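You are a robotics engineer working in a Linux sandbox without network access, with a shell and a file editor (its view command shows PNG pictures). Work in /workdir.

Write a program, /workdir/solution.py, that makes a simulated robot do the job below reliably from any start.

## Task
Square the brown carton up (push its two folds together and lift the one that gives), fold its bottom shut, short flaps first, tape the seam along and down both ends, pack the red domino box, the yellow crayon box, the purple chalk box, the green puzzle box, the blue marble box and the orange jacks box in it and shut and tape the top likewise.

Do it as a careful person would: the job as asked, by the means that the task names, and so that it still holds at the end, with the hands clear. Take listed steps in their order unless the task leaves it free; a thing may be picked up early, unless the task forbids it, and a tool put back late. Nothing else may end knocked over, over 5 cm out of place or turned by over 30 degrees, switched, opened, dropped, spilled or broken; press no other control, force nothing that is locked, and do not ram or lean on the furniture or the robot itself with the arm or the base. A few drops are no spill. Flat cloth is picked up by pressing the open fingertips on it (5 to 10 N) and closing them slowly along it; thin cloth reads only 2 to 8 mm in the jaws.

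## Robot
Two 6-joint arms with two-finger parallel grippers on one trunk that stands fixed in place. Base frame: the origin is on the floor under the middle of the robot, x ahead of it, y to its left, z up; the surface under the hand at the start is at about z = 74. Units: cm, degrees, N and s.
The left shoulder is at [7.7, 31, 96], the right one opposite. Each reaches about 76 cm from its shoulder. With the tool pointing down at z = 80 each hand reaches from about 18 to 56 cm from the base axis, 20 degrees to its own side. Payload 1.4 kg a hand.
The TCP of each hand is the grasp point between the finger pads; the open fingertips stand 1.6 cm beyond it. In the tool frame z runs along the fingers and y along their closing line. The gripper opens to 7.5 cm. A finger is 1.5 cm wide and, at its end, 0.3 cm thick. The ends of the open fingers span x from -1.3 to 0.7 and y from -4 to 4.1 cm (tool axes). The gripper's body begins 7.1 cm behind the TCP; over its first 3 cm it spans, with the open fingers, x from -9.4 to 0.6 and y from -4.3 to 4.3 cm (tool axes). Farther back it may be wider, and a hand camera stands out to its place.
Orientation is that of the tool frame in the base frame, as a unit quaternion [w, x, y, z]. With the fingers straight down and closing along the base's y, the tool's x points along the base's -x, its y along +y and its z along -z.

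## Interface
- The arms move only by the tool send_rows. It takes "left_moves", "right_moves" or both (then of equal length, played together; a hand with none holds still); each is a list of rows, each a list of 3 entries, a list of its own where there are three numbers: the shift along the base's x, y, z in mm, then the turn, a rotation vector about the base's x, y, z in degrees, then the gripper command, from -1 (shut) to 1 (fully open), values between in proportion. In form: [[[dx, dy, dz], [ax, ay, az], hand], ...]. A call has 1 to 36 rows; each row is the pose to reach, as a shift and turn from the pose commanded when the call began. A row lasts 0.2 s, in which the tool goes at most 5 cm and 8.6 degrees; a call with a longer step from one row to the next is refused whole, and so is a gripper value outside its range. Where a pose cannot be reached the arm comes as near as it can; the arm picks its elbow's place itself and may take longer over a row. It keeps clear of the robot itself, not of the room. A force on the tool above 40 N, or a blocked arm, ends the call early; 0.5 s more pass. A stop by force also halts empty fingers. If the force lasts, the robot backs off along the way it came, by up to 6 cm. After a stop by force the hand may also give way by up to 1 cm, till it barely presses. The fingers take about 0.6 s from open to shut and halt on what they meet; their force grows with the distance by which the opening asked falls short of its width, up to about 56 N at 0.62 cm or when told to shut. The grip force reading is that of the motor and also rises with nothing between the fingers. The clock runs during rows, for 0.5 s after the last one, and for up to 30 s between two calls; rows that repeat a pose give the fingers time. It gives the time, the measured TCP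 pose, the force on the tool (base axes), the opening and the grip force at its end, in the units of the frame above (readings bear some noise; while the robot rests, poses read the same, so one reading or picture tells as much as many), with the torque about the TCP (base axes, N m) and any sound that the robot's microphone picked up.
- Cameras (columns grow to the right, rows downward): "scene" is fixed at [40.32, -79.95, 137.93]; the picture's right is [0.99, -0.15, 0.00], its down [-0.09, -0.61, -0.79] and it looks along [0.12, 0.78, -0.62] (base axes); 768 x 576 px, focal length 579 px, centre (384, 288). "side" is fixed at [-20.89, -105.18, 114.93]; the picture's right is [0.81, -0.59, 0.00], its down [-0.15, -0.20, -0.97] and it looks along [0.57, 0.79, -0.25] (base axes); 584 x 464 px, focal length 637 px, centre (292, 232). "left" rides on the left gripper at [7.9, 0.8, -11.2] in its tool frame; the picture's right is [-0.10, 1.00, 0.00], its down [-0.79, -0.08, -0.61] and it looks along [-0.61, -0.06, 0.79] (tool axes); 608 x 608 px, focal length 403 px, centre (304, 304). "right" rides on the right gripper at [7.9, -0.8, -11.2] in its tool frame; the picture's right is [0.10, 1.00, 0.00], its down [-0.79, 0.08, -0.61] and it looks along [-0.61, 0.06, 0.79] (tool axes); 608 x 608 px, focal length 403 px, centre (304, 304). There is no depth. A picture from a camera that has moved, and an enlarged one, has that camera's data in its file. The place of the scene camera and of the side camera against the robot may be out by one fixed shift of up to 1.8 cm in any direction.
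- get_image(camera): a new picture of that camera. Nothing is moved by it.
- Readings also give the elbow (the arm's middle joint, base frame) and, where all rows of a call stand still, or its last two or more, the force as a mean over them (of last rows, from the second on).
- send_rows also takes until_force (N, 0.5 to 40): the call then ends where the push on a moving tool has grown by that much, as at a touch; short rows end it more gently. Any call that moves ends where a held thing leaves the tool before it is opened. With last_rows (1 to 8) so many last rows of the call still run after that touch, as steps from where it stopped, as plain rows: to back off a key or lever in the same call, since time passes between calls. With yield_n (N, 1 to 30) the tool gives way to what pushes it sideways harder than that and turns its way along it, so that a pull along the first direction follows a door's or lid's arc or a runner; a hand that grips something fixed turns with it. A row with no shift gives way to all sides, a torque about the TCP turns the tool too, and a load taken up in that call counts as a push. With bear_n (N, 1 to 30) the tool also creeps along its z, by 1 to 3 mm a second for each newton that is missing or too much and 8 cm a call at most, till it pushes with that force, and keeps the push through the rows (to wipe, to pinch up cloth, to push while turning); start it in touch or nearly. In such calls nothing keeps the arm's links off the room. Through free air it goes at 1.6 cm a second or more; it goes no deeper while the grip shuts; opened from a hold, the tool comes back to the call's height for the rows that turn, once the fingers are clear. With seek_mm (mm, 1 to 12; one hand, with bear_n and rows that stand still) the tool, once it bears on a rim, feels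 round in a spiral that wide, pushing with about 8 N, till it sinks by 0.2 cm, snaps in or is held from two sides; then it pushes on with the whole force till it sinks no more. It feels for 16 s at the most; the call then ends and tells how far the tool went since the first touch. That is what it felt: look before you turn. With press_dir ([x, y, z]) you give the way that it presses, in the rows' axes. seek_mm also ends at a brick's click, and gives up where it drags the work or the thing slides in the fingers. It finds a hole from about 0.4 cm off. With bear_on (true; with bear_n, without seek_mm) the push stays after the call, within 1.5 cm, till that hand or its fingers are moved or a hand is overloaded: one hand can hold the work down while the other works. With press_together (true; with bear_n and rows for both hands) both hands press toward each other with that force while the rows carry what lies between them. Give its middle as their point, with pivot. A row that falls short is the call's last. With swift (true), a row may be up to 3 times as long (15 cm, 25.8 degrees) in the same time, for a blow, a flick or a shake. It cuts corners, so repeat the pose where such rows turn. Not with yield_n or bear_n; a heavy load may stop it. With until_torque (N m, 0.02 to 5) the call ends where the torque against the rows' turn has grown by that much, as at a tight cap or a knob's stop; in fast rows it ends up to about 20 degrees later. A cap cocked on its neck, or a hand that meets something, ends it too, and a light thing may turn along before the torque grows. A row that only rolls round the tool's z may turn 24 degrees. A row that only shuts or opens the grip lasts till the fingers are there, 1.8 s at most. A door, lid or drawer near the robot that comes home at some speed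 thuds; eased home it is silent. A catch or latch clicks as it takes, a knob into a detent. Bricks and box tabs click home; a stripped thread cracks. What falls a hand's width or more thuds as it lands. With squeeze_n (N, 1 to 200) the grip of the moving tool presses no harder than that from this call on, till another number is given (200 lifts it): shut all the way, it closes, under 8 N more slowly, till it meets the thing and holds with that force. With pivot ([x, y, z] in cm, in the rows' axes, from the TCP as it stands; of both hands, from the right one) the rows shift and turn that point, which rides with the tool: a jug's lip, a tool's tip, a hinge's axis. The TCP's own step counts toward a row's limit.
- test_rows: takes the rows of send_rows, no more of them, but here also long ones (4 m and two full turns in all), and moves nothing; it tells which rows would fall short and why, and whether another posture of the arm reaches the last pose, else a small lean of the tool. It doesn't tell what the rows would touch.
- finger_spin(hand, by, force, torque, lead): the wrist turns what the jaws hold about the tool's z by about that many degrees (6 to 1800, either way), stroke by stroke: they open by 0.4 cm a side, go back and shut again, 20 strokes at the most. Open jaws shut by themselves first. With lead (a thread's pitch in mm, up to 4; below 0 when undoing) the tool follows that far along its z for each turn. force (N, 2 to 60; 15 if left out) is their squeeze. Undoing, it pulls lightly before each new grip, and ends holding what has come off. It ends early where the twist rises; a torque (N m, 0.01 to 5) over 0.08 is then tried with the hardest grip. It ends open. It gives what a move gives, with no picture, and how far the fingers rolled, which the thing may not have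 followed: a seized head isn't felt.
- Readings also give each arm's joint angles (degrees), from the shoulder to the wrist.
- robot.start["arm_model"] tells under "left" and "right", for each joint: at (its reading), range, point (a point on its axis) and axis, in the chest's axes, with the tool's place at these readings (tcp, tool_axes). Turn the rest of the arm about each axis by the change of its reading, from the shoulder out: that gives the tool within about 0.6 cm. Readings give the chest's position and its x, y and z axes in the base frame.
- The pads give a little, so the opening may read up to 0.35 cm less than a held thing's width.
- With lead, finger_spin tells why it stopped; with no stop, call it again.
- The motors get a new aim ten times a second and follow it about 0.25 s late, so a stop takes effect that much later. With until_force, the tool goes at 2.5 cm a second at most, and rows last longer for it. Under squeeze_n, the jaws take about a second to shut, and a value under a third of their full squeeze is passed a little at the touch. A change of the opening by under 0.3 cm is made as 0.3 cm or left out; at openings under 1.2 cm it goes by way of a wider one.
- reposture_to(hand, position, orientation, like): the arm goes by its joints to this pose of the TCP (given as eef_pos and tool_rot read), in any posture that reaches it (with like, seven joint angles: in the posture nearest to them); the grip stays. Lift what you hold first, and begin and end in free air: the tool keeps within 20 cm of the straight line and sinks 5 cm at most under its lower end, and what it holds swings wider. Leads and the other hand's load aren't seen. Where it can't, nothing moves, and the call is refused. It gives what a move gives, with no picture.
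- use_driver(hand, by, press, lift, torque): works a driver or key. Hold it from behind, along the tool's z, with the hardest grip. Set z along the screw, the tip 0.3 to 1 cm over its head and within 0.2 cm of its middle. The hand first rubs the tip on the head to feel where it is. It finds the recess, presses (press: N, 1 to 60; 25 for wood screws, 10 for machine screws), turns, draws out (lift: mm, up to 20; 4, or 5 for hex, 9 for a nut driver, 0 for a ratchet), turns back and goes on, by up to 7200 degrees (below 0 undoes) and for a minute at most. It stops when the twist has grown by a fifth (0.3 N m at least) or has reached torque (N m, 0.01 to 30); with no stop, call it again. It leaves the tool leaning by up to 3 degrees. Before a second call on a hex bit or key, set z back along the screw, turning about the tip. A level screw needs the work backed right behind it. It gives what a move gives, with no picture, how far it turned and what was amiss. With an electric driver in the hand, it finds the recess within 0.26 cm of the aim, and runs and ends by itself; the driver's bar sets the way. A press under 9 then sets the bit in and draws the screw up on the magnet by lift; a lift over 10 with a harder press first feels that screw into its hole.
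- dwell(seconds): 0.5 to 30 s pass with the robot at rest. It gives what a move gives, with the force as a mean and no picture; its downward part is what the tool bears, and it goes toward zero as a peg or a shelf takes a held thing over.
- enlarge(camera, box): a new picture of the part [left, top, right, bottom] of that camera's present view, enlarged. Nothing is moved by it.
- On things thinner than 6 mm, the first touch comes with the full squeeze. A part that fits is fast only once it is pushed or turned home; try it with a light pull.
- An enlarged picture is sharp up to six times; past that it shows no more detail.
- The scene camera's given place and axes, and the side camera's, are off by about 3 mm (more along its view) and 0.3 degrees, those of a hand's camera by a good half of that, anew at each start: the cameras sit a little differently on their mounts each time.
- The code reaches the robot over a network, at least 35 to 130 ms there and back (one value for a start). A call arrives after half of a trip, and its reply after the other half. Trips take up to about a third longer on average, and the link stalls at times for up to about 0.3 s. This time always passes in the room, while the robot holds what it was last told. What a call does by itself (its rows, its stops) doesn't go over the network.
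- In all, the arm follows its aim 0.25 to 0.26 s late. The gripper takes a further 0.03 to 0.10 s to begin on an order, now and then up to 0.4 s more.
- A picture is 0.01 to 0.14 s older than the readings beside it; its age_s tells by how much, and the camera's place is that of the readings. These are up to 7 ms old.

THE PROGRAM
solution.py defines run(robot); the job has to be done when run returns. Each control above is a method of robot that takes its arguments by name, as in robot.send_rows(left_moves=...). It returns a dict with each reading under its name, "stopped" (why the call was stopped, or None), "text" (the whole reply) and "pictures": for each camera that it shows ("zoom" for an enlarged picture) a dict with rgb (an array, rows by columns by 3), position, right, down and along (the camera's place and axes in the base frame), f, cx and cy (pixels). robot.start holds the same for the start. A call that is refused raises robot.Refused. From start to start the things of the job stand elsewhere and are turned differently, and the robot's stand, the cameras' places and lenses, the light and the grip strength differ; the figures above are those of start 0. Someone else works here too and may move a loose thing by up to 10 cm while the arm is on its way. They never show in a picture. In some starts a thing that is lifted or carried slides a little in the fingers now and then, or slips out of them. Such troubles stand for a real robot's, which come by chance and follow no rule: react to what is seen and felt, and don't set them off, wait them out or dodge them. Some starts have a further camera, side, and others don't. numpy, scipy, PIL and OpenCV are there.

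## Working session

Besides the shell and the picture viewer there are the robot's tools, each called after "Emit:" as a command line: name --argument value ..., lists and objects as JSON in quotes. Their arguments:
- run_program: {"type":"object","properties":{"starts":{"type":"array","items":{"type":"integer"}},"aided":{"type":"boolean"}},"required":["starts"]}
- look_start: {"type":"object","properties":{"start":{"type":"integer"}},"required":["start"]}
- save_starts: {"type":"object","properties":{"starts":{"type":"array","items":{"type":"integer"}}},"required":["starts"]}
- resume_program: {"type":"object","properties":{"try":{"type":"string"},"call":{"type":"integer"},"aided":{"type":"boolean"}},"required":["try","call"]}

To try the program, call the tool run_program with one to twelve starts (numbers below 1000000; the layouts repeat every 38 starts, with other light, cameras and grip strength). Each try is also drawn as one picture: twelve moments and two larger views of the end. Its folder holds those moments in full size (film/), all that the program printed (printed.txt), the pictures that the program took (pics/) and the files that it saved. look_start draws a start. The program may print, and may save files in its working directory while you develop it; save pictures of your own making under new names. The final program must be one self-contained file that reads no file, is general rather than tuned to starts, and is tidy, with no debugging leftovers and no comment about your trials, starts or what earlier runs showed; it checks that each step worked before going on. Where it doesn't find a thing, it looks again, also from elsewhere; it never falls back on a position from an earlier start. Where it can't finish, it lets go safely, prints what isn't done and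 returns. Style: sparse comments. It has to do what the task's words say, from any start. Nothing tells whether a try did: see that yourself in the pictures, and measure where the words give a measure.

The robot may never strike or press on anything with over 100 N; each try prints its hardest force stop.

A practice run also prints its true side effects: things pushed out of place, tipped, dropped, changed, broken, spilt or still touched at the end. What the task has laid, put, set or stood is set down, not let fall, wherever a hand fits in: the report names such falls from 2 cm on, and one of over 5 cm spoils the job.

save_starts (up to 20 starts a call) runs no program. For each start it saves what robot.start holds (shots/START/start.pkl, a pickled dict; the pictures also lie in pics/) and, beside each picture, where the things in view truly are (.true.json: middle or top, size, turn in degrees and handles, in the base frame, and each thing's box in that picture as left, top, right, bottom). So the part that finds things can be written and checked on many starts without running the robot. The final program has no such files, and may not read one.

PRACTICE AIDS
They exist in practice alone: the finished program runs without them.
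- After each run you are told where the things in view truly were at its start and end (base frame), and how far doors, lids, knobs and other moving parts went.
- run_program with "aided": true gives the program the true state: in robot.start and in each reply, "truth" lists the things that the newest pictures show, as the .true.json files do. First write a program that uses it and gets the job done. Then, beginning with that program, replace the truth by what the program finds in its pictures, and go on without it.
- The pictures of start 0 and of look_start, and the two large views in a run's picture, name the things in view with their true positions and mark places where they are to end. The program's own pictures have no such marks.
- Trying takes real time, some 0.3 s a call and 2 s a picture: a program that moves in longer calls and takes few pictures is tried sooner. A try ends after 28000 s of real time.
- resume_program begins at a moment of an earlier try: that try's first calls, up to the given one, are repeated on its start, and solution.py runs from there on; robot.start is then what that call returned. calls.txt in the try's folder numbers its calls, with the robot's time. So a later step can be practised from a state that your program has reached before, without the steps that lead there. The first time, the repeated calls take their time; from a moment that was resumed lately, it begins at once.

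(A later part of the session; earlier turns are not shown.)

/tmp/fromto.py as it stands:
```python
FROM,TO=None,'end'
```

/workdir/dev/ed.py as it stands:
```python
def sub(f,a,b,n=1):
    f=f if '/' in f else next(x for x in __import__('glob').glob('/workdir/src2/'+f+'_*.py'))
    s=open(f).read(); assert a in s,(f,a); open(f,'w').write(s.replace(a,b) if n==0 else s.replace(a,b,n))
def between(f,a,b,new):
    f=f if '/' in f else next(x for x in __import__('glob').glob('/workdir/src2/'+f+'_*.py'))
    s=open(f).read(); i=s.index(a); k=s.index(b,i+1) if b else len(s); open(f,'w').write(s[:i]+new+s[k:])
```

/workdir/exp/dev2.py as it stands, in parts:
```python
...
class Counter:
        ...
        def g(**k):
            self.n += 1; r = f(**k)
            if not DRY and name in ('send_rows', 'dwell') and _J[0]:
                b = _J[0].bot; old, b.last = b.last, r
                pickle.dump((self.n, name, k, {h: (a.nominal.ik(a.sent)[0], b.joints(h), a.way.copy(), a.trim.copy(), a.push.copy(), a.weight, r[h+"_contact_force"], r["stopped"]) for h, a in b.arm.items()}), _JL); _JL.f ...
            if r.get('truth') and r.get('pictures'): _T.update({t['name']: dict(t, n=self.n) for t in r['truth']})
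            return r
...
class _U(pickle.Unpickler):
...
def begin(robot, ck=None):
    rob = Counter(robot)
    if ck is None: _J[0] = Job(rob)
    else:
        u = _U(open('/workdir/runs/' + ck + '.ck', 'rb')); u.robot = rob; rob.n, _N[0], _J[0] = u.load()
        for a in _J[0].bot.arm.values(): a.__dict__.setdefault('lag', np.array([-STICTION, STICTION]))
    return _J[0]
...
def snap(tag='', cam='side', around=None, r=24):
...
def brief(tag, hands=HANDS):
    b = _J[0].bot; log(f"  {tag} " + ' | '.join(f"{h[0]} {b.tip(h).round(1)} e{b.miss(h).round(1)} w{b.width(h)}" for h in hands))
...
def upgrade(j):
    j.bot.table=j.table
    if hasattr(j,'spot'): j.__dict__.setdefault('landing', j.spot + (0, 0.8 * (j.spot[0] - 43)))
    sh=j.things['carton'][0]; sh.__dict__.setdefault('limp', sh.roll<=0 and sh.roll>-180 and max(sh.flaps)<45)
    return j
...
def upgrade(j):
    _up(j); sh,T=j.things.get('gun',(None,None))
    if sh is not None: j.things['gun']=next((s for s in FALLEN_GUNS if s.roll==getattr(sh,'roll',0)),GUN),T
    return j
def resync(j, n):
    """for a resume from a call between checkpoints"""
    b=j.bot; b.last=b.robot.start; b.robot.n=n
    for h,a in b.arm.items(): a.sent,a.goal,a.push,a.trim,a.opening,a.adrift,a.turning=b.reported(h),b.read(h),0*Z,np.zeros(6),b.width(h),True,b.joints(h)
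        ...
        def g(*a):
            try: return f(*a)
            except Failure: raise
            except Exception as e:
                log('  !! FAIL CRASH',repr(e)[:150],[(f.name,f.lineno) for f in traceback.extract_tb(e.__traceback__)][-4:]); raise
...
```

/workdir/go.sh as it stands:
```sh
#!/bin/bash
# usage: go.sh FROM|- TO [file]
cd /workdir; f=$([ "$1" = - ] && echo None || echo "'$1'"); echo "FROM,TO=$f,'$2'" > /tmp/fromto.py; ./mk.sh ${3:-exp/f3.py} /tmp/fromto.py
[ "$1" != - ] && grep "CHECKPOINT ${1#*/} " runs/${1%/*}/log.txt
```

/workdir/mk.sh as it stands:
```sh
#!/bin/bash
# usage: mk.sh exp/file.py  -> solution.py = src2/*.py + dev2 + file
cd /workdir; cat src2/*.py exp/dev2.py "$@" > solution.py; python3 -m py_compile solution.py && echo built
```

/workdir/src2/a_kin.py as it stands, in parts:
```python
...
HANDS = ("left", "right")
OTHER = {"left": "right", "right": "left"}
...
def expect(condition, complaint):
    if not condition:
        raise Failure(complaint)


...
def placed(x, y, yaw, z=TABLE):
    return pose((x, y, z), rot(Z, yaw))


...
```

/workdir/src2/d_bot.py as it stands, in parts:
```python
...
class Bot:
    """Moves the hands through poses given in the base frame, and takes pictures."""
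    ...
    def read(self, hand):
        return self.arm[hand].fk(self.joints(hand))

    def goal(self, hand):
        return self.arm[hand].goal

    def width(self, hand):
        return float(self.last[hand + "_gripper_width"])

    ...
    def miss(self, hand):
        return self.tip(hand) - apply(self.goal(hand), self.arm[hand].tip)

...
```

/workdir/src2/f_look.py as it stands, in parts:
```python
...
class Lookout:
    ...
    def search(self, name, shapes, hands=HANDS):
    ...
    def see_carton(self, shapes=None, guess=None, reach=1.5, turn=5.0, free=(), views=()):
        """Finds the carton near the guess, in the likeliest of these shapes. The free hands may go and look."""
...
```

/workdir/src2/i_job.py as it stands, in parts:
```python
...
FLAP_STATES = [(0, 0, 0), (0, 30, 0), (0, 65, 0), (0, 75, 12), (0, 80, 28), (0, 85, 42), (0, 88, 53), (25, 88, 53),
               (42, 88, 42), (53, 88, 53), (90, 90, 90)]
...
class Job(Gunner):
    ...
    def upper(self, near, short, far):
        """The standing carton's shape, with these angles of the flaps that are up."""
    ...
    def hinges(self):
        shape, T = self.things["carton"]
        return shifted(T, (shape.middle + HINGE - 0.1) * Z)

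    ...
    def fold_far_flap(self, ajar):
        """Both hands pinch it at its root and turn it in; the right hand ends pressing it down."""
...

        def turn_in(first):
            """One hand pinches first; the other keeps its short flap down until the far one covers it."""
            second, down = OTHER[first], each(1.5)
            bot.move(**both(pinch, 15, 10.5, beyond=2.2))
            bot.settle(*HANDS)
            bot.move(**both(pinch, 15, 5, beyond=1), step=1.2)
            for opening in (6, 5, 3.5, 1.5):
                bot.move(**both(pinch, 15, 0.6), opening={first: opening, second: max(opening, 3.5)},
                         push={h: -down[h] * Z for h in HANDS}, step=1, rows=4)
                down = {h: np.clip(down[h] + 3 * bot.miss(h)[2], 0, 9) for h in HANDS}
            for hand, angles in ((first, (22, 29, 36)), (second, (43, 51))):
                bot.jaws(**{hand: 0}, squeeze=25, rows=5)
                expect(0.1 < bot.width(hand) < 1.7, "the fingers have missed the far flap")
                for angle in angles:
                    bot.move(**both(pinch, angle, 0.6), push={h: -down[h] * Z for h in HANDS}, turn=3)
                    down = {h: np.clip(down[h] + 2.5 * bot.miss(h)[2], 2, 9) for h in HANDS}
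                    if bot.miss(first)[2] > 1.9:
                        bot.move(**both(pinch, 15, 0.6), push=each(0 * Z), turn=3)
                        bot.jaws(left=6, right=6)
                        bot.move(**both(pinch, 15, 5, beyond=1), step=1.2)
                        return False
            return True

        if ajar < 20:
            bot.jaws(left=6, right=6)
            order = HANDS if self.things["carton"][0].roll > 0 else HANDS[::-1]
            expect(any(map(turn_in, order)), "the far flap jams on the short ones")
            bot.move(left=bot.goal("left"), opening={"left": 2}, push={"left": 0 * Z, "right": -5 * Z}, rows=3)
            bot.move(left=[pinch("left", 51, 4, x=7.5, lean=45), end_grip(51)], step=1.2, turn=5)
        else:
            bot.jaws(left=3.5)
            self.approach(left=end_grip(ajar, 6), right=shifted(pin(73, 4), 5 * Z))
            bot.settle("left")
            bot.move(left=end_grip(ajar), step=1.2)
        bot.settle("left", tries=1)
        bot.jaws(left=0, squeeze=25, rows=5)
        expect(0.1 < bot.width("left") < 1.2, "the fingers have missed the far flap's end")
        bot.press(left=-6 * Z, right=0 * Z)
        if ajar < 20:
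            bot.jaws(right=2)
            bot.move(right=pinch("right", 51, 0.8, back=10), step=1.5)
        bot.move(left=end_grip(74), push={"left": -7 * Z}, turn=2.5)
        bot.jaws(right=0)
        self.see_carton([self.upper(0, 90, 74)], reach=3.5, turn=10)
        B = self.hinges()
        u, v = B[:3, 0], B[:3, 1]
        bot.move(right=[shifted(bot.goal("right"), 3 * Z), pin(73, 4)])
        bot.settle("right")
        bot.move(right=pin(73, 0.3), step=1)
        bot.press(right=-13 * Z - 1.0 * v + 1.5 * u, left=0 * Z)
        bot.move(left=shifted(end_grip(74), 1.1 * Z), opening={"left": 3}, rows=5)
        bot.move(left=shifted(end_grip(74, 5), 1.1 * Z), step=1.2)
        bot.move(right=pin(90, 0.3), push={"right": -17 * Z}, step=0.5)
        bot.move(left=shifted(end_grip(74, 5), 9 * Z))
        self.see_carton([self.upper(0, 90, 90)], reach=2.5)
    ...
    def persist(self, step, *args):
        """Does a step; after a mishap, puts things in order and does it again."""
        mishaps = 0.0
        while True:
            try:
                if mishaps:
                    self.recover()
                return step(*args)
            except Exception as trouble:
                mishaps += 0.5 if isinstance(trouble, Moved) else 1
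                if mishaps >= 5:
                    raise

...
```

```bash
cd /workdir; cat > /tmp/p.py <<'E'
import glob,re,numpy as np
for f in sorted(glob.glob('runs/1[23][046]_*/trace.txt')):
    L=[l for l in open(f)]; i=0
    while i<len(L):
        l=L[i]
        if re.search(r'turn_in:\d+>jaws',l) and ' p[' in l and 'turn_in' in L[i-1] and '>jaws' not in L[i-1] and 'settle' not in L[i-1]:
            H=re.findall(r'([lr]) \[([^\]]*)\] e\[([^\]]*)\] r(\d+) w([\d.]+)(?: p\[([^\]]*)\])?',l)
            if len(H)==2 and max(float(h[4]) for h in H)>3 and min(float(h[4]) for h in H)<2:
                k=int(float(H[1][4])<float(H[0][4])); seq=[]; j=i
                while j<len(L) and 'turn_in' in L[j] and len(seq)<5:
                    G=re.findall(r'([lr]) \[([^\]]*)\] e\[([^\]]*)\] r(\d+) w([\d.]+)(?: p\[([^\]]*)\])?',L[j])
                    if len(G)==2 and ('>jaws' in L[j] or not (j+1<len(L) and L[j+1].split()[1]==L[j].split()[1] and int(L[j+1].split()[0])==int(L[j].split()[0])+1)): seq.append(G)
                    j+=1
                if len(seq)>=2:
                    z=lambda g:g[2].split()[2]
                    w=[float(s[k][4]) for s in seq]
                    if max(w[:4])>0.45 or max(int(s[k][3]) for s in seq[:4])>3: print(f[5:16],l.split()[0],'lr'[k],' '.join(f"w{s[k][4]}/r{s[k][3]}/z{z(s[k])},{z(s[1-k])}" for s in seq),'2nd w',seq[-1][1-k][4])
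                    else: print('.',end='')
                i=j; continue
        i+=1
E
python3 /tmp/p.py
```

```text
.120_start40 1212 l w1.14/r2/z0.4,0.3 w0.35/r2/z0.4,0.1 w0.34/r2/z0.3,-0.1 w0.34/r2/z0.3,-0.4 w0.3/r1/z0.2,0.5 2nd w 0.3
...120_start45 998 l w0.31/r1/z0.4,0.9 w0.47/r4/z0.5,1.2 w1.03/r4/z0.6,1.4 w1.62/r4/z0.7,1.5 w1.21/r4/z0.6,1.5 2nd w 1.69
...120_start47 1092 l w0.93/r2/z0.5,0.5 w0.32/r2/z0.5,0.2 w0.35/r2/z0.4,0.1 w0.32/r2/z0.3,-0.2 w0.29/r1/z0.3,0.4 2nd w 0.29
.......126_start52 1723 l w0.32/r1/z0.3,0. w0.34/r2/z0.4,0.1 w0.59/r4/z0.9,0.8 w1.14/r4/z1.1,1.1 2nd w 3.42
..............130_start59 1054 l w1.12/r2/z0.6,0.1 w0.54/r2/z0.6,0.1 w0.71/r4/z0.9,0.7 w1.26/r4/z1.2,1.1 2nd w 3.43
............134_start66 1138 l w1.08/r2/z0.6,0.4 w0.83/r1/z0.6,0.3 w0.97/r3/z0.9,0.7 w1.55/r3/z1.3,1.2 w1.62/r3/z0.9,0.9 2nd w 2.02
....134_start68 1170 l w0.35/r2/z0.4,0.1 w0.38/r2/z0.5,0.2 w0.74/r4/z0.9,0.7 w1.31/r4/z1.1,1. w0.32/r2/z0.2,0.4 2nd w 0.32
..........136_start76 1042 l w1.17/r2/z0.5,0.5 w0.9/r2/z0.7,0.5 w1.02/r4/z0.9,0.9 w1.83/r3/z1.1,1. w1.83/r3/z0.9,0.9 2nd w 2.43
........136_start80 1222 l w0.56/r1/z0.2,0.4 w0.62/r6/z0.4,0.6 w0.73/r9/z1.1,1.4 w1.18/r11/z1.6,2.3 w1.45/r9/z1.7,2.1 2nd w 2.86
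136_start80 1298 l w0.61/r2/z0.3,0.4 w0.64/r6/z0.7,0.7 w0.82/r7/z0.6,0.8 w1.57/r6/z0.8,1. w1.52/r6/z0.8,1. 2nd w 2.48
136_start80 1373 l w0.34/r1/z0.,0.4 w0.37/r3/z0.3,0.5 w0.62/r7/z0.4,0.9 w1.03/r7/z1.,1.6 w1.1/r5/z0.9,1.1 2nd w 2.06
.....
```

```bash
cd /workdir; cat exp/f3.py; cat > exp/ff.py <<'E'
def main(robot):
    j=upgrade(begin(robot,'136_start80/orange')); resync(j,1203); b=j.bot
    j.things['carton']=j.upper(0,65,0),placed(44,-12.8,-89); j.flap_states=FLAP_STATES[2:8]
    old=Bot.move; oj=Bot.jaws
    def move(self,*a,**o):
        old(self,*a,**o)
        if sys._getframe(1).f_code.co_name=='turn_in': snap('m',cam='scene',around=(48,-13,84),r=14); brief('    ')
    Bot.move=move
    try: j.fold_far_flap(0)
    except Failure: pass
    snap('end',cam='scene')
E
./mk.sh exp/ff.py; grep "^120[0-4] " runs/136_start80/trace.txt | cut -c1-120
```

```text
NAMES=['cal','survey','room','square','stand','half','turned','taped','upright',*TOYS,'half2','turned2','taped2','end']
def main(robot):
    j=begin(robot,FROM); FROM and upgrade(j); steps=dict(zip(NAMES,j.steps())); name=FROM and FROM.split('/')[1]
    if FROM: j.held={h:(*t,None,5.5)[:4] for h,t in j.held.items()}; sh=j.things['carton'][0]; j.things['carton']=(UPRIGHT if sh.roll==90 and name in ('upright','back',*TOYS) else sh),j.where('carton'); sh.__dict__.setdefault('flaps',(0,0,0))
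    for name in NAMES[NAMES.index({'back':'orange'}.get(name,name))+1 if FROM else 0:NAMES.index(TO)+1]:
        j.persist(steps[name][1])
        if name in ('survey','room','end'): report(j)
        if name in TOYS: toys(j,name)
        if name=='room': log('  spot',j.spot)
        checkpoint(j,name)
    if TO=='end': j.leave(); log('DONE')
built
1204 fold_far_flap:2305>jaws:864 l [44.  -4.7 91.3] e[-0.  -0.2 -0.4] r0 w5.99 r [ 43.8 -20.8  91.6] e[-0.2  0.2 -0. ] r
```

Emit:
resume_program --try "136_start80" --call 1203 --aided true

```text
start 80: the program ran to its end; ended at 1787 s after 36 calls; force stops 0; side effects: post carton back top is still touched; post carton right top is still touched; post puzzle does not stay where it was left; picture: runs/137_start80/film.png
truly, at the start (base frame, cm): brown carton middle [45.7, -23.6, 74.2], turned -68.0 degrees; red domino box middle [50.9, -1.4, 75.7], turned 10.0 degrees; brown carton inside top [42.0, -25.0, 81.8], turned -68.0 degrees; yellow crayon box middle [57.6, 18.8, 75.1], turned -171.0 degrees; purple chalk box middle [33.6, -0.4, 75.3], turned 127.0 degrees; green puzzle box middle [45.2, 10.8, 75.8], turned 75.0 degrees; blue marble box middle [34.8, 20.5, 75.8], turned 56.0 degrees; orange jacks box middle [66.2, 1.5, 75.5], turned 79.0 degrees; brown carton left bottom flap middle [37.0, -23.3, 74.8], turned to 0.0 degrees (shut 90.0, open 0.0); brown carton front bottom flap middle [37.9, -26.7, 74.2], turned to 0.0 degrees (shut 90.0, open 0.0); brown carton left wall middle [44.4, -20.3, 74.8], turned to 2.0 degrees (shut 90.0, open 0.0); brown carton back bottom flap middle [43.5, -40.6, 75.1], turned to 0.0 degrees (shut 90.0, open 0.0); brown carton back wall middle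 [51.3, -37.5, 75.1], turned to 178.0 degrees (shut 90.0, open 0.0); brown carton left top flap middle [51.8, -17.3, 74.8], turned to 0.0 degrees (shut 90.0, open 0.0); brown carton right bottom flap middle [45.1, -43.7, 74.4], turned to -0.0 degrees (shut 90.0, open 0.0); brown carton front top flap middle [53.5, -20.5, 74.2], turned to 0.0 degrees (shut 90.0, open 0.0)
truly, at the end (base frame, cm): brown carton middle [35.9, -13.1, 78.7], turned 94.0 degrees; red domino box middle [47.1, -8.2, 77.5], turned 93.0 degrees; brown carton inside top [43.9, -12.5, 75.5], turned 94.0 degrees; yellow crayon box middle [40.2, -8.6, 76.2], turned -87.0 degrees; purple chalk box middle [41.1, -17.6, 76.5], turned -85.0 degrees; green puzzle box middle [47.9, -17.4, 77.6], turned -85.0 degrees; blue marble box middle [39.8, -12.7, 79.2], turned -86.0 degrees; orange jacks box middle [46.4, -12.6, 80.7], turned -87.0 degrees; brown carton back top flap middle [49.6, -12.8, 88.3], turned to 13.1 degrees (shut 90.0, open 0.0); brown carton right top flap middle [42.4, -5.5, 84.4], turned to 77.0 degrees (shut 90.0, open 0.0); brown carton left top flap middle [43.9, -20.3, 83.7], turned to 89.2 degrees (shut 90.0, open 0.0); brown carton back wall middle [51.2, -12.7, 80.2], turned to 87.3 degrees (shut 90.0, open 0.0); brown carton right wall middle [42.7, -1.8, 79.4], turned to 92.6 degrees (shut 90.0, open 0.0); brown carton left wall middle [44.4, -24.1, 79.4], turned to 92.6 degrees (shut 90.0, open 0.0); brown carton left bottom flap middle [44.7, -20.2, 75.3], turned to 89.7 degrees (shut 90.0, open 0.0); brown carton right bottom flap middle [43.2, -5.6, 75.2], turned to 89.7 degrees (shut 90.0, open 0.0)
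truly, parts that move: brown carton left bottom flap turns from 90 (shut) to 0 (open) degrees: 0 at the start, 0 to 129.8 on the way, 89.7 at the end; brown carton front bottom flap turns from 90 (shut) to 0 (open) degrees: 0 at the start, -1.3 to 90.3 on the way, 90 at the end; brown carton left wall turns from 90 (shut) to 0 (open) degrees: 2 at the start, 2 to 135 on the way, 92.6 at the end; brown carton back bottom flap turns from 90 (shut) to 0 (open) degrees: 0 at the start, -2.1 to 90.3 on the way, 90 at the end; brown carton back wall turns from 90 (shut) to 0 (open) degrees: 178 at the start, 45 to 178 on the way, 87.3 at the end; brown carton left top flap turns from 90 (shut) to 0 (open) degrees: 0 at the start, 0 to 125.8 on the way, 89.2 at the end; brown carton right bottom flap turns from 90 (shut) to 0 (open) degrees: -0 at the start, -0 to 127.4 on the way, 89.7 at the end; brown carton front top flap turns from 90 (shut) to 0 (open) degrees: 0 at the start, -11.5 to 1.2 on the way, -1.3 at the end
```

```bash
cd /workdir; cut -c1-170 runs/137_start80/log.txt; for f in runs/1[23][046]_*/log.txt; do echo "${f:5:11} $(sed -n '/CHECKPOINT orange/,/CHECKPOINT half2/p' $f | grep -m1 'fold_short_flaps:[0-9]* .*tf=[4-9]' | sed 's/.*yaw//') $(sed -n '/CHECKPOINT orange/,/CHECKPOINT half2/p' $f | grep -c spread) $(grep -c 'missed the far flap$' $f)"; done | sed 's/ [lrbf]bf=90//g; s/tilt 90//' | awk 'NF>4'
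```

```text
  TRUE m [36.4, -13.3, 78.7] yaw 92.0 tilt 90 wall 92.4 lbf=90 ltf=65 rtf=58
       l [51.  -7.1 94.9] e[ 0.1 -0.3  1.5] w5.99 | r [ 51.7 -18.5  94.5] e[ 0.6 -0.   1.1] w5.98
  TRUE m [36.4, -13.3, 78.7] yaw 92.0 tilt 90 wall 92.4 lbf=90 ltf=65 rbf=90 rtf=58
       l [50.7 -6.5 87.4] e[-0.4  0.4 -0.6] w5.99 | r [ 50.8 -18.4  88.1] e[-0.5  0.   0.1] w5.98
  TRUE m [36.4, -13.3, 78.7] yaw 92.0 tilt 90 wall 92.4 lbf=90 ltf=93 rbf=90 rtf=94
       l [50.8 -6.7 83.9] e[-0.5  0.2  0.1] w5.99 | r [ 50.5 -18.3  84. ] e[-0.9  0.1  0.2] w5.98
  TRUE m [36.4, -13.3, 78.7] yaw 92.0 tilt 90 wall 92.4 lbf=90 ltf=92 rbf=90 rtf=92
       l [50.8 -6.8 83.9] e[-0.4  0.1  0.1] w4.91 | r [ 50.7 -18.3  84.1] e[-0.7  0.2  0.3] w5.11
  TRUE m [36.4, -13.3, 78.7] yaw 92.0 tilt 90 wall 92.4 lbf=90 ltf=88 rbf=90 rtf=88
       l [51.1 -6.8 84. ] e[-0.2  0.1  0.2] w3.46 | r [ 51.2 -18.3  84.2] e[-0.3  0.1  0.4] w3.72
  TRUE m [36.4, -13.3, 78.7] yaw 92.0 tilt 90 wall 92.4 bbf=90 btf=4 lbf=90 ltf=88 rbf=90 rtf=77
       l [51.4 -6.8 84.1] e[0.1 0.1 0.3] w1.54 | r [ 51.1 -18.4  84.2] e[-0.4  0.1  0.4] w3.38
  TRUE m [36.2, -13.2, 78.7] yaw 94.0 tilt 89 wall 92.5 btf=13 lbf=90 ltf=89 rbf=90 rtf=76
       l [50.2 -6.2 84.5] e[-1.   0.6  0.7] w0.4 | r [ 50.2 -17.9  84.5] e[-1.2  0.6  0.8] w3.54
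  TRUE m [36.0, -13.2, 78.7] yaw 94.0 tilt 85 wall 92.6 btf=14 lbf=90 ltf=89 rbf=90 rtf=76
       l [49.5 -6.1 85.3] e[-1.6  0.8  1.6] w0.58 | r [ 49.8 -17.8  85.4] e[-1.5  0.6  1.7] w3.58
  TRUE m [36.1, -13.2, 78.7] yaw 95.0 tilt 84 wall 92.6 btf=13 lbf=90 ltf=89 rbf=90 rtf=77
       l [49.3 -5.9 85.3] e[-1.7  1.   1.6] w1.26 | r [ 51.  -17.4  86. ] e[-0.2  1.   2.3] w3.5
  !! FAIL fold_far_flap:2316>turn_in:2302 the fingers have missed the far flap
  TRUE end [35.9, -13.1, 78.7] yaw 94.0 tilt 84 wall 92.6 btf=13 lbf=90 ltf=89 rbf=90 rtf=77
120_start40  91.0  wall 89.9 btf=5 1 0
120_start44  91.0  wall 88.9 btf=2 ltf=65 rtf=64 0 0
120_start45  89.0  wall 90.6 ltf=41 rtf=66 0 0
120_start46  91.0  wall 89.6 btf=4 1 0
120_start47  91.0  wall 90.0 btf=5 1 0
120_start48  90.0  wall 89.9 btf=6 1 0
120_start49  91.0  wall 89.4 btf=5 1 0
126_start51  92.0  wall 89.0 btf=5 1 0
126_start52  93.0  wall 91.2 btf=4 1 0
126_start53  91.0  wall 89.6 btf=6 1 0
126_start55  90.0  wall 89.3 ltf=64 rtf=58 0 0
126_start56  87.0  wall 89.5 btf=5 1 0
126_start57  90.0  wall 87.8 btf=7 1 0
126_start88  91.0  wall 88.9 btf=5 1 0
130_start58  90.0  wall 87.7 btf=4 1 0
130_start59  92.0  wall 90.7 btf=7 1 0
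130_start60  89.0  wall 88.5 ltf=65 rtf=58 1 0
130_start61  91.0  wall 87.5 ltf=65 rtf=58 1 0
130_start62  92.0  wall 88.6 btf=5 1 0
130_start63  92.0  wall 89.5 ltf=65 rtf=58 0 0
130_start65  91.0  wall 87.4 ltf=65 rtf=56 0 0
134_start66  91.0  wall 91.2 btf=6 1 1
134_start67  91.0  wall 89.0 btf=7 1 0
134_start68  91.0  wall 90.9 btf=4 1 0
134_start72  92.0  wall 88.4 ltf=64 rtf=58 0 0
134_start73  90.0  wall 90.1 ltf=65 rtf=57 0 0
134_start74  93.0  wall 90.7 btf=2 ltf=65 rtf=63 0 0
134_start75  90.0  wall 87.4 ltf=64 rtf=57 0 0
136_start76  92.0  wall 91.2 btf=4 1 1
136_start77  92.0  wall 87.7 btf=5 1 0
136_start78  89.0  wall 88.2 ltf=63 rtf=58 0 0
136_start79  91.0  wall 89.3 ltf=65 rtf=58 0 0
136_start80  91.0  wall 92.4 btf=5 1 3
136_start81  89.0  wall 88.6 btf=6 1 0
136_start83  90.0  wall 90.1 btf=5 1 0
```

```bash
cd /workdir; cat > /tmp/e.py <<'E'
exec(open('/workdir/dev/ed.py').read())
sub('i','''                    if bot.miss(first)[2] > 1.9:
''','''                    # a short flap that has sprung up stops the far one, which then prises the jaws open
                    if bot.miss(first)[2] > 1.9 or 25 < angle < 40 and bot.width(first) > 0.55:
''')
sub('i','if mishaps >= 5:','if mishaps >= 7:')
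E
python3 /tmp/e.py; ./mk.sh exp/ff.py
```

```text
built
```

Emit:
resume_program --try "136_start80" --call 1203 --aided true

```text
start 80: the program ran to its end; ended at 1848 s after 107 calls; force stops 0; side effects: post carton back top is still touched; picture: runs/138_start80/film.png
truly, at the start (base frame, cm): brown carton middle [45.7, -23.6, 74.2], turned -68.0 degrees; red domino box middle [50.9, -1.4, 75.7], turned 10.0 degrees; brown carton inside top [42.0, -25.0, 81.8], turned -68.0 degrees; yellow crayon box middle [57.6, 18.8, 75.1], turned -171.0 degrees; purple chalk box middle [33.6, -0.4, 75.3], turned 127.0 degrees; green puzzle box middle [45.2, 10.8, 75.8], turned 75.0 degrees; blue marble box middle [34.8, 20.5, 75.8], turned 56.0 degrees; orange jacks box middle [66.2, 1.5, 75.5], turned 79.0 degrees; brown carton left bottom flap middle [37.0, -23.3, 74.8], turned to 0.0 degrees (shut 90.0, open 0.0); brown carton front bottom flap middle [37.9, -26.7, 74.2], turned to 0.0 degrees (shut 90.0, open 0.0); brown carton left wall middle [44.4, -20.3, 74.8], turned to 2.0 degrees (shut 90.0, open 0.0); brown carton back bottom flap middle [43.5, -40.6, 75.1], turned to 0.0 degrees (shut 90.0, open 0.0); brown carton back wall middle [51.3, -37.5, 75.1], turned to 178.0 degrees (shut 90.0, open 0.0); brown carton left top flap middle [51.8, -17.3, 74.8], turned to 0.0 degrees (shut 90.0, open 0.0); brown carton right bottom flap middle [45.1, -43.7, 74.4], turned to -0.0 degrees (shut 90.0, open 0.0); brown carton front top flap middle [53.5, -20.5, 74.2], turned to 0.0 degrees (shut 90.0, open 0.0)
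truly, at the end (base frame, cm): brown carton middle [35.6, -11.9, 78.7], turned 91.0 degrees; red domino box middle [46.9, -7.6, 76.4], turned 90.0 degrees; blue marble box middle [39.6, -11.7, 78.9], turned -88.0 degrees; orange jacks box middle [46.3, -11.9, 79.7], turned -90.0 degrees; brown carton back top flap middle [47.1, -12.4, 83.3], turned to 90.3 degrees (shut 90.0, open 0.0); brown carton left top flap middle [43.5, -19.5, 82.9], turned to 90.0 degrees (shut 90.0, open 0.0); brown carton back wall middle [50.9, -12.3, 78.7], turned to 87.6 degrees (shut 90.0, open 0.0); brown carton left wall middle [43.4, -23.3, 78.7], turned to 92.4 degrees (shut 90.0, open 0.0); brown carton back bottom flap middle [47.1, -12.4, 74.2], turned to 90.0 degrees (shut 90.0, open 0.0); brown carton right top flap middle [43.0, -4.8, 82.9], turned to 90.0 degrees (shut 90.0, open 0.0); brown carton front top flap middle [35.5, -11.9, 87.1], turned to -1.2 degrees (shut 90.0, open 0.0); brown carton front bottom flap middle [39.4, -11.9, 74.2], turned to 90.0 degrees (shut 90.0, open 0.0); brown carton right wall middle [43.1, -1.0, 78.7], turned to 92.4 degrees (shut 90.0, open 0.0); leaflet middle [80.0, -27.7, 87.3], turned -88.0 degrees
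truly, parts that move: brown carton left bottom flap turns from 90 (shut) to 0 (open) degrees: 0 at the start, 0 to 89.7 on the way, 89.7 at the end; brown carton front bottom flap turns from 90 (shut) to 0 (open) degrees: 0 at the start, 0 to 90 on the way, 90 at the end; brown carton left wall turns from 90 (shut) to 0 (open) degrees: 2 at the start, 2 to 92.6 on the way, 92.4 at the end; brown carton back bottom flap turns from 90 (shut) to 0 (open) degrees: 0 at the start, 0 to 90 on the way, 90 at the end; brown carton back wall turns from 90 (shut) to 0 (open) degrees: 178 at the start, 87.3 to 178 on the way, 87.6 at the end; brown carton left top flap turns from 90 (shut) to 0 (open) degrees: 0 at the start, 0 to 93 on the way, 90 at the end; brown carton right bottom flap turns from 90 (shut) to 0 (open) degrees: -0 at the start, -0 to -0 on the way, -0 at the end; brown carton front top flap turns from 90 (shut) to 0 (open) degrees: 0 at the start, -1.4 to 0 on the way, -1.2 at the end
```

```bash
cd /workdir; cut -c1-170 runs/138_start80/log.txt | tail -n +11
```

```text
  TRUE m [36.4, -13.3, 78.7] yaw 92.0 tilt 90 wall 92.4 btf=3 fbf=90 ltf=88 rtf=77
       l [51.4 -6.8 84.1] e[0.2 0.  0.3] w1.69 | r [ 51.2 -18.4  84.2] e[-0.2  0.   0.4] w3.37
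  TRUE m [36.1, -13.1, 78.7] yaw 94.0 tilt 88 wall 92.5 bbf=90 btf=13 fbf=90 ltf=88 rtf=75
       l [50.  -6.2 84.5] e[-1.2  0.7  0.8] w0.38 | r [ 50.1 -17.9  84.6] e[-1.3  0.5  0.8] w3.5
  TRUE m [35.9, -13.1, 78.7] yaw 94.0 tilt 85 wall 92.6 bbf=90 btf=13 fbf=90 ltf=89 rtf=76
       l [49.4 -6.2 85.3] e[-1.7  0.7  1.5] w0.6 | r [ 49.8 -17.8  85.4] e[-1.5  0.6  1.7] w3.52
  TRUE m [36.8, -13.2, 78.7] yaw 93.0 tilt 90 wall 92.5 bbf=90 btf=10 fbf=90 ltf=89 rtf=75
       l [50.9 -6.6 84.2] e[-0.3  0.3  0.4] w0.35 | r [ 51.2 -18.4  84.3] e[-0.3  0.   0.5] w3.4
  TRUE m [35.4, -13.9, 78.7] yaw 96.0 tilt 90 wall 92.4 fbf=90 ltf=89 rtf=60
       l [51.2 -6.6 87.2] e[ 0.1  0.3 -0.9] w5.98 | r [ 51.  -18.5  87.6] e[-0.3 -0.  -0.4] w6.0
  TRUE m [35.4, -13.9, 78.7] yaw 96.0 tilt 90 wall 92.4 fbf=90 ltf=89 rtf=58
       l [51.1 -6.9 93.3] e[ 0.3 -0.  -0. ] w5.98 | r [ 51.1 -18.5  93. ] e[-0.   0.  -0.3] w6.0
  TRUE m [35.4, -13.9, 78.7] yaw 96.0 tilt 90 wall 92.4 fbf=90 ltf=89 rtf=58
       l [50.7 -6.8 87.9] e[-0.4  0.  -0.1] w5.98 | r [ 51.  -18.6  88.5] e[-0.3 -0.2  0.5] w6.0
  TRUE m [35.4, -13.9, 78.7] yaw 96.0 tilt 90 wall 92.4 fbf=90 ltf=89 rtf=79
       l [50.6 -7.2 85.3] e[-0.6 -0.3  1.5] w5.98 | r [ 50.4 -18.7  84.3] e[-1.  -0.3  0.5] w6.0
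  TRUE m [35.5, -14.0, 78.7] yaw 96.0 tilt 90 wall 92.4 fbf=90 ltf=90 rtf=82
       l [50.5 -7.1 84.7] e[-0.7 -0.2  0.9] w5.0 | r [ 50.2 -18.7  84.1] e[-1.2 -0.2  0.3] w5.12
  TRUE m [35.5, -14.0, 78.7] yaw 96.0 tilt 90 wall 92.4 btf=7 fbf=90 ltf=91 rtf=78
       l [50.5 -7.2 84.7] e[-0.8 -0.3  0.9] w3.5 | r [ 50.2 -18.6  83.9] e[-1.3 -0.2  0.1] w3.73
  TRUE m [35.5, -14.0, 78.7] yaw 96.0 tilt 90 wall 92.4 btf=8 fbf=90 ltf=87 rtf=79
       l [50.4 -7.2 84.7] e[-0.8 -0.3  0.9] w3.48 | r [ 51.3 -18.7  84.1] e[-0.1 -0.3  0.3] w1.72
  TRUE m [35.7, -13.5, 78.7] yaw 94.0 tilt 90 wall 92.4 btf=20 fbf=90 ltf=88 rtf=82
       l [50.1 -7.1 84.7] e[-1.1 -0.3  0.9] w3.47 | r [ 51.  -18.6  84.1] e[-0.3 -0.2  0.4] w0.34
  TRUE m [35.7, -13.5, 78.7] yaw 94.0 tilt 90 wall 92.4 btf=28 fbf=90 ltf=88 rtf=85
       l [49.8 -7.2 84.7] e[-1.3 -0.3  0.9] w3.49 | r [ 50.9 -18.6  84.1] e[-0.4 -0.2  0.3] w0.34
  TRUE m [35.7, -13.5, 78.7] yaw 94.0 tilt 90 wall 92.4 btf=36 fbf=90 ltf=88 rtf=88
       l [49.4 -7.3 84.6] e[-1.7 -0.4  0.9] w3.47 | r [ 50.8 -18.6  84. ] e[-0.5 -0.2  0.3] w0.31
  TRUE m [35.9, -13.2, 78.7] yaw 93.0 tilt 90 wall 92.4 btf=43 fbf=90 ltf=88 rtf=84
       l [49.2 -7.2 84.2] e[-1.8 -0.3  0.5] w0.32 | r [ 50.7 -18.7  83.9] e[-0.5 -0.2  0.2] w0.3
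  TRUE m [35.9, -13.1, 78.7] yaw 93.0 tilt 90 wall 92.4 btf=51 fbf=90 ltf=89 rtf=85
       l [49.  -7.2 83.9] e[-1.9 -0.3  0.3] w0.32 | r [ 50.5 -18.7  83.6] e[-0.7 -0.2  0. ] w0.3
  see main:2911>fold_far_flap:2334 (44.0,-12.8,-89)->(44.0,-12.3,-91) r90 w90 n219 sh0.53 sc0.41 v2 | [36.1, -12.7, 78.7] yaw 91.0 tilt 90 wall 92.4 btf=70 fbf=90 lbf=90 
  see main:2911>fold_far_flap:2345 (44.0,-12.3,-91)->(43.0,-11.7,-89) r90 w90 n339 sh0.54 sc0.26 v2 | [35.6, -11.9, 78.7] yaw 91.0 tilt 90 wall 92.4 bbf=90 btf=90 fbf=90 
  TRUE end [35.6, -11.9, 78.7] yaw 91.0 tilt 90 wall 92.4 bbf=90 btf=90 fbf=90 lbf=90 ltf=90 rtf=90
```

```bash
cd /workdir; cat > /tmp/e.py <<'E'
exec(open('/workdir/dev/ed.py').read())
between('i','            order = HANDS if self.things["carton"][0].roll > 0 else HANDS[::-1]','            bot.move(left=bot.goal("left"), opening={"left": 2}',
'''            first = "left" if self.things["carton"][0].roll > 0 else "right"
            if not turn_in(first):
                B, u, v = seen_anew(reach=2, turn=8)
                expect(turn_in(OTHER[first]), "the far flap jams on the short ones")
''')
sub('i','''        def turn_in(first):
''','''        def seen_anew(*shapes, **options):
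            self.see_carton(shapes, **options)
            return self.hinges(), *self.hinges()[:3, :2].T

        def turn_in(first):
''')
sub('i','''        self.see_carton([self.upper(0, 90, 74)], reach=3.5, turn=10)
        B = self.hinges()
        u, v = B[:3, 0], B[:3, 1]
''','''        B, u, v = seen_anew(self.upper(0, 90, 74), reach=3.5, turn=10)
''')
E
python3 /tmp/e.py; awk 'length>120' src2/*.py; ./go.sh 136_start82/survey half
```

```text
built
CHECKPOINT survey call 71 t 101.4 real 80
```

Emit:
resume_program --try "136_start82" --call 71 --aided true

```text
start 82: the program ran to its end; ended at 816 s after 476 calls; force stops 2, the hardest at 40 N; side effects: none; picture: runs/139_start82/film.png
truly, at the start (base frame, cm): red domino box middle [60.0, 2.7, 75.7], turned 162.0 degrees; brown carton inside top [54.0, -17.8, 81.8], turned -120.0 degrees; yellow crayon box middle [40.3, -9.6, 75.1], turned 175.0 degrees; purple chalk box middle [44.5, 21.1, 75.3], turned -167.0 degrees; green puzzle box middle [54.4, 18.7, 75.8], turned -87.0 degrees; blue marble box middle [40.0, 3.6, 75.8], turned -19.0 degrees; orange jacks box middle [70.3, 3.9, 75.5], turned 5.0 degrees; brown carton back bottom flap middle [42.6, -28.5, 75.1], turned to 0.0 degrees (shut 90.0, open 0.0); brown carton right bottom flap middle [41.1, -31.8, 74.4], turned to -0.0 degrees (shut 90.0, open 0.0); brown carton front bottom flap middle [50.2, -15.6, 74.2], turned to 0.0 degrees (shut 90.0, open 0.0); brown carton left bottom flap middle [52.3, -12.8, 74.8], turned to 0.0 degrees (shut 90.0, open 0.0); brown carton back wall middle [49.8, -32.8, 75.1], turned to 178.0 degrees (shut 90.0, open 0.0); pink gift tray middle [55.0, 57.8, 76.5], turned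 -90.0 degrees; brown carton right wall middle [48.0, -35.8, 74.4], turned to 2.0 degrees (shut 90.0, open 0.0); brown carton left wall middle [59.2, -16.8, 74.8], turned to 2.0 degrees (shut 90.0, open 0.0); brown carton back top flap middle [57.0, -37.0, 75.1], turned to 0.0 degrees (shut 90.0, open 0.0)
truly, at the end (base frame, cm): brown carton middle [37.4, -10.4, 86.1], turned -93.0 degrees; red domino box middle [40.2, 28.8, 75.7], turned -160.0 degrees; brown carton inside top [45.1, -10.7, 90.1], turned -93.0 degrees; yellow crayon box middle [63.7, 26.4, 75.1], turned 121.0 degrees; purple chalk box middle [44.5, 21.1, 75.3], turned -167.0 degrees; green puzzle box middle [54.4, 18.7, 75.8], turned -87.0 degrees; blue marble box middle [40.4, 11.2, 75.8], turned 21.0 degrees; orange jacks box middle [70.3, 3.9, 75.5], turned 5.0 degrees; brown carton front bottom flap middle [41.2, -10.6, 90.7], turned to 90.3 degrees (shut 90.0, open 0.0); brown carton right bottom flap middle [44.7, -17.9, 90.3], turned to 90.0 degrees (shut 90.0, open 0.0); brown carton left wall middle [45.6, 0.6, 86.1], turned to 91.2 degrees (shut 90.0, open 0.0); brown carton right wall middle [44.6, -21.7, 86.1], turned to 91.2 degrees (shut 90.0, open 0.0); brown carton left bottom flap middle [45.5, -3.2, 90.3], turned to 90.0 degrees (shut 90.0, open 0.0); brown carton front top flap middle [37.4, -10.4, 77.8], turned to 0.5 degrees (shut 90.0, open 0.0); brown carton back bottom flap middle [49.0, -10.6, 90.7], turned to 90.3 degrees (shut 90.0, open 0.0); brown carton right top flap middle [44.6, -21.7, 78.1], turned to -0.1 degrees (shut 90.0, open 0.0)
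truly, parts that move: brown carton back bottom flap turns from 90 (shut) to 0 (open) degrees: 0 at the start, -2.8 to 90.3 on the way, 90.3 at the end; brown carton right bottom flap turns from 90 (shut) to 0 (open) degrees: -0 at the start, -0 to 125.5 on the way, 90 at the end; brown carton front bottom flap turns from 90 (shut) to 0 (open) degrees: 0 at the start, -1.4 to 90.3 on the way, 90.3 at the end; brown carton left bottom flap turns from 90 (shut) to 0 (open) degrees: 0 at the start, 0 to 125.4 on the way, 90 at the end; brown carton back wall turns from 90 (shut) to 0 (open) degrees: 178 at the start, 45 to 178 on the way, 88.8 at the end; brown carton right wall turns from 90 (shut) to 0 (open) degrees: 2 at the start, 2 to 135 on the way, 91.2 at the end; brown carton left wall turns from 90 (shut) to 0 (open) degrees: 2 at the start, 2 to 135 on the way, 91.2 at the end; brown carton back top flap turns from 90 (shut) to 0 (open) degrees: 0 at the start, -0.6 to 15.2 on the way, 12 at the end
```

```bash
cd /workdir; cut -c1-190 runs/139_start82/log.txt; grep -c raise_fold runs/139_start82/trace.txt
```

```text
   carton(52.7,-26.4,-121) sign(81.0,-31.3,3) gun(63.6,-57.4,-10) purple(43.3,21.8,12)e[-1.2  0.7]-1 green(53.6,18.7,92)e[-0.8  0. ]-1 orange(69.5,3.8,5)e[-0.8 -0.1]-0 blue(39.0,11.0,20)e[-1
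  spot [ 44. -13.]
CHECKPOINT room call 133 t 200.5 real 114
  see square:1977>lay_out:1565 (47.0,-24.0,-90)->(48.5,-24.2,-95) r0 w2 n279 sh0.97 sc0.94 v1 | [50.0, -16.6, 74.2] yaw -94.0 tilt 0 wall 2.0 
  !! STOP square:1980>raise_fold:2025 stopped in row 14 (left hand): the force on the tool passed its limit at 40 N (the readings are from after the stop); the commande
  !! FAIL square:1980>raise_fold:2025 stopped in row 14 (left hand): the force on the tool passed its limit at 40 N (the readings are from
  see g:2883>recover:2630 (50.5,-9.8,-98)->(49.4,-17.3,-99) r0 w90 n733 sh0.45 sc0.21 v3 | [50.8, -13.5, 74.2] yaw -99.0 tilt 0 wall 76.6 
  !! STOP square:1980>raise_fold:2025 stopped in row 11 (left hand): the force on the tool passed its limit at 40 N (the readings are from after the stop); the commande
  !! FAIL square:1980>raise_fold:2025 stopped in row 11 (left hand): the force on the tool passed its limit at 40 N (the readings are from
  see g:2883>recover:2630 (50.7,-9.5,-101)->(49.7,-14.6,-101) r0 w90 n295 sh0.79 sc0.46 v1 | [51.1, -11.5, 74.2] yaw -101.0 tilt 0 wall 78.9 
CHECKPOINT square call 330 t 523.4 real 366
  see stand:2133>set_on_end:2125 (44.0,-12.2,-90)->(44.2,-11.8,-91) r-90 w90 n355 sh0.89 sc0.51 v1 | [37.3, -11.5, 86.1] yaw -90.0 tilt 90 wall 88.3 
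CHECKPOINT stand call 344 t 555.5 real 390
  see true_up:2153>see_shear:2137 (44.2,-11.8,-91)->(44.2,-11.8,-91) r-90 w90 n386 sh0.91 sc0.53 v1 | [37.3, -11.5, 86.1] yaw -90.0 tilt 90 wall 88.3 
  see fold_and_tape:2446>fold_short_flaps:2237 (44.2,-11.7,-90)->(44.4,-11.4,-89) r-90 w90 n250 sh0.90 sc0.50 v1 | [37.4, -11.5, 86.1] yaw -88.0 tilt 90 wall 88.5 lbf=65 rbf=64
  see fold_far_flap:2340>seen_anew:2291 (44.4,-11.4,-89)->(44.6,-11.6,-89) r-90 w90 n207 sh0.92 sc0.71 v1 | [37.7, -12.0, 86.1] yaw -89.0 tilt 90 wall 91.6 bbf=76 lbf=89 rbf=88
  see fold_and_tape:2448>fold_far_flap:2349 (44.6,-11.6,-89)->(43.4,-11.1,-90) r-90 w90 n263 sh0.87 sc0.50 v1 | [36.6, -11.3, 86.1] yaw -90.0 tilt 90 wall 91.2 bbf=90 lbf=90 rbf=90
  see fold_and_tape:2450>fold_near_flap:2381 (43.4,-11.1,-90)->(45.2,-11.2,-90) r-90 w90 n310 sh0.92 sc0.45 v1 | [38.3, -11.3, 86.1] yaw -90.0 tilt 91 wall 91.3 bbf=90 fbf=90 lbf=90 rbf=90
  held [-0.1  0.   0.1  0.2 -0.4 -1.1] mid [ 45.5 -37.7  99.2] tilt 90 ([46.3, -37.2, 98.6], 90)
  held [ 0.1 -0.   0.1  0.9  0.6 -1. ] mid [ 45.7 -40.2 109.8] tilt 91 ([46.6, -39.5, 109.4], 91)
  see tape_half:2425>tape_reaches:2405 (45.2,-11.2,-90)->(45.6,-10.8,-90) r-90 w90 n457 sh0.61 sc0.39 v2 | [38.8, -11.3, 86.1] yaw -90.0 tilt 91 wall 91.2 bbf=90 fbf=90 lbf=90 rbf=90
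  tape [ 6.8 15.8] rips 10 True
  see tape_half:2426>let_up:2432 (45.6,-10.8,-90)->(44.3,-10.5,-93) r-90 w90 n356 sh0.80 sc0.37 v1 | [37.4, -10.4, 86.1] yaw -93.0 tilt 90 wall 91.2 bbf=90 fbf=90 lbf=90 rbf=90
CHECKPOINT half call 547 t 816.3 real 673
82
```

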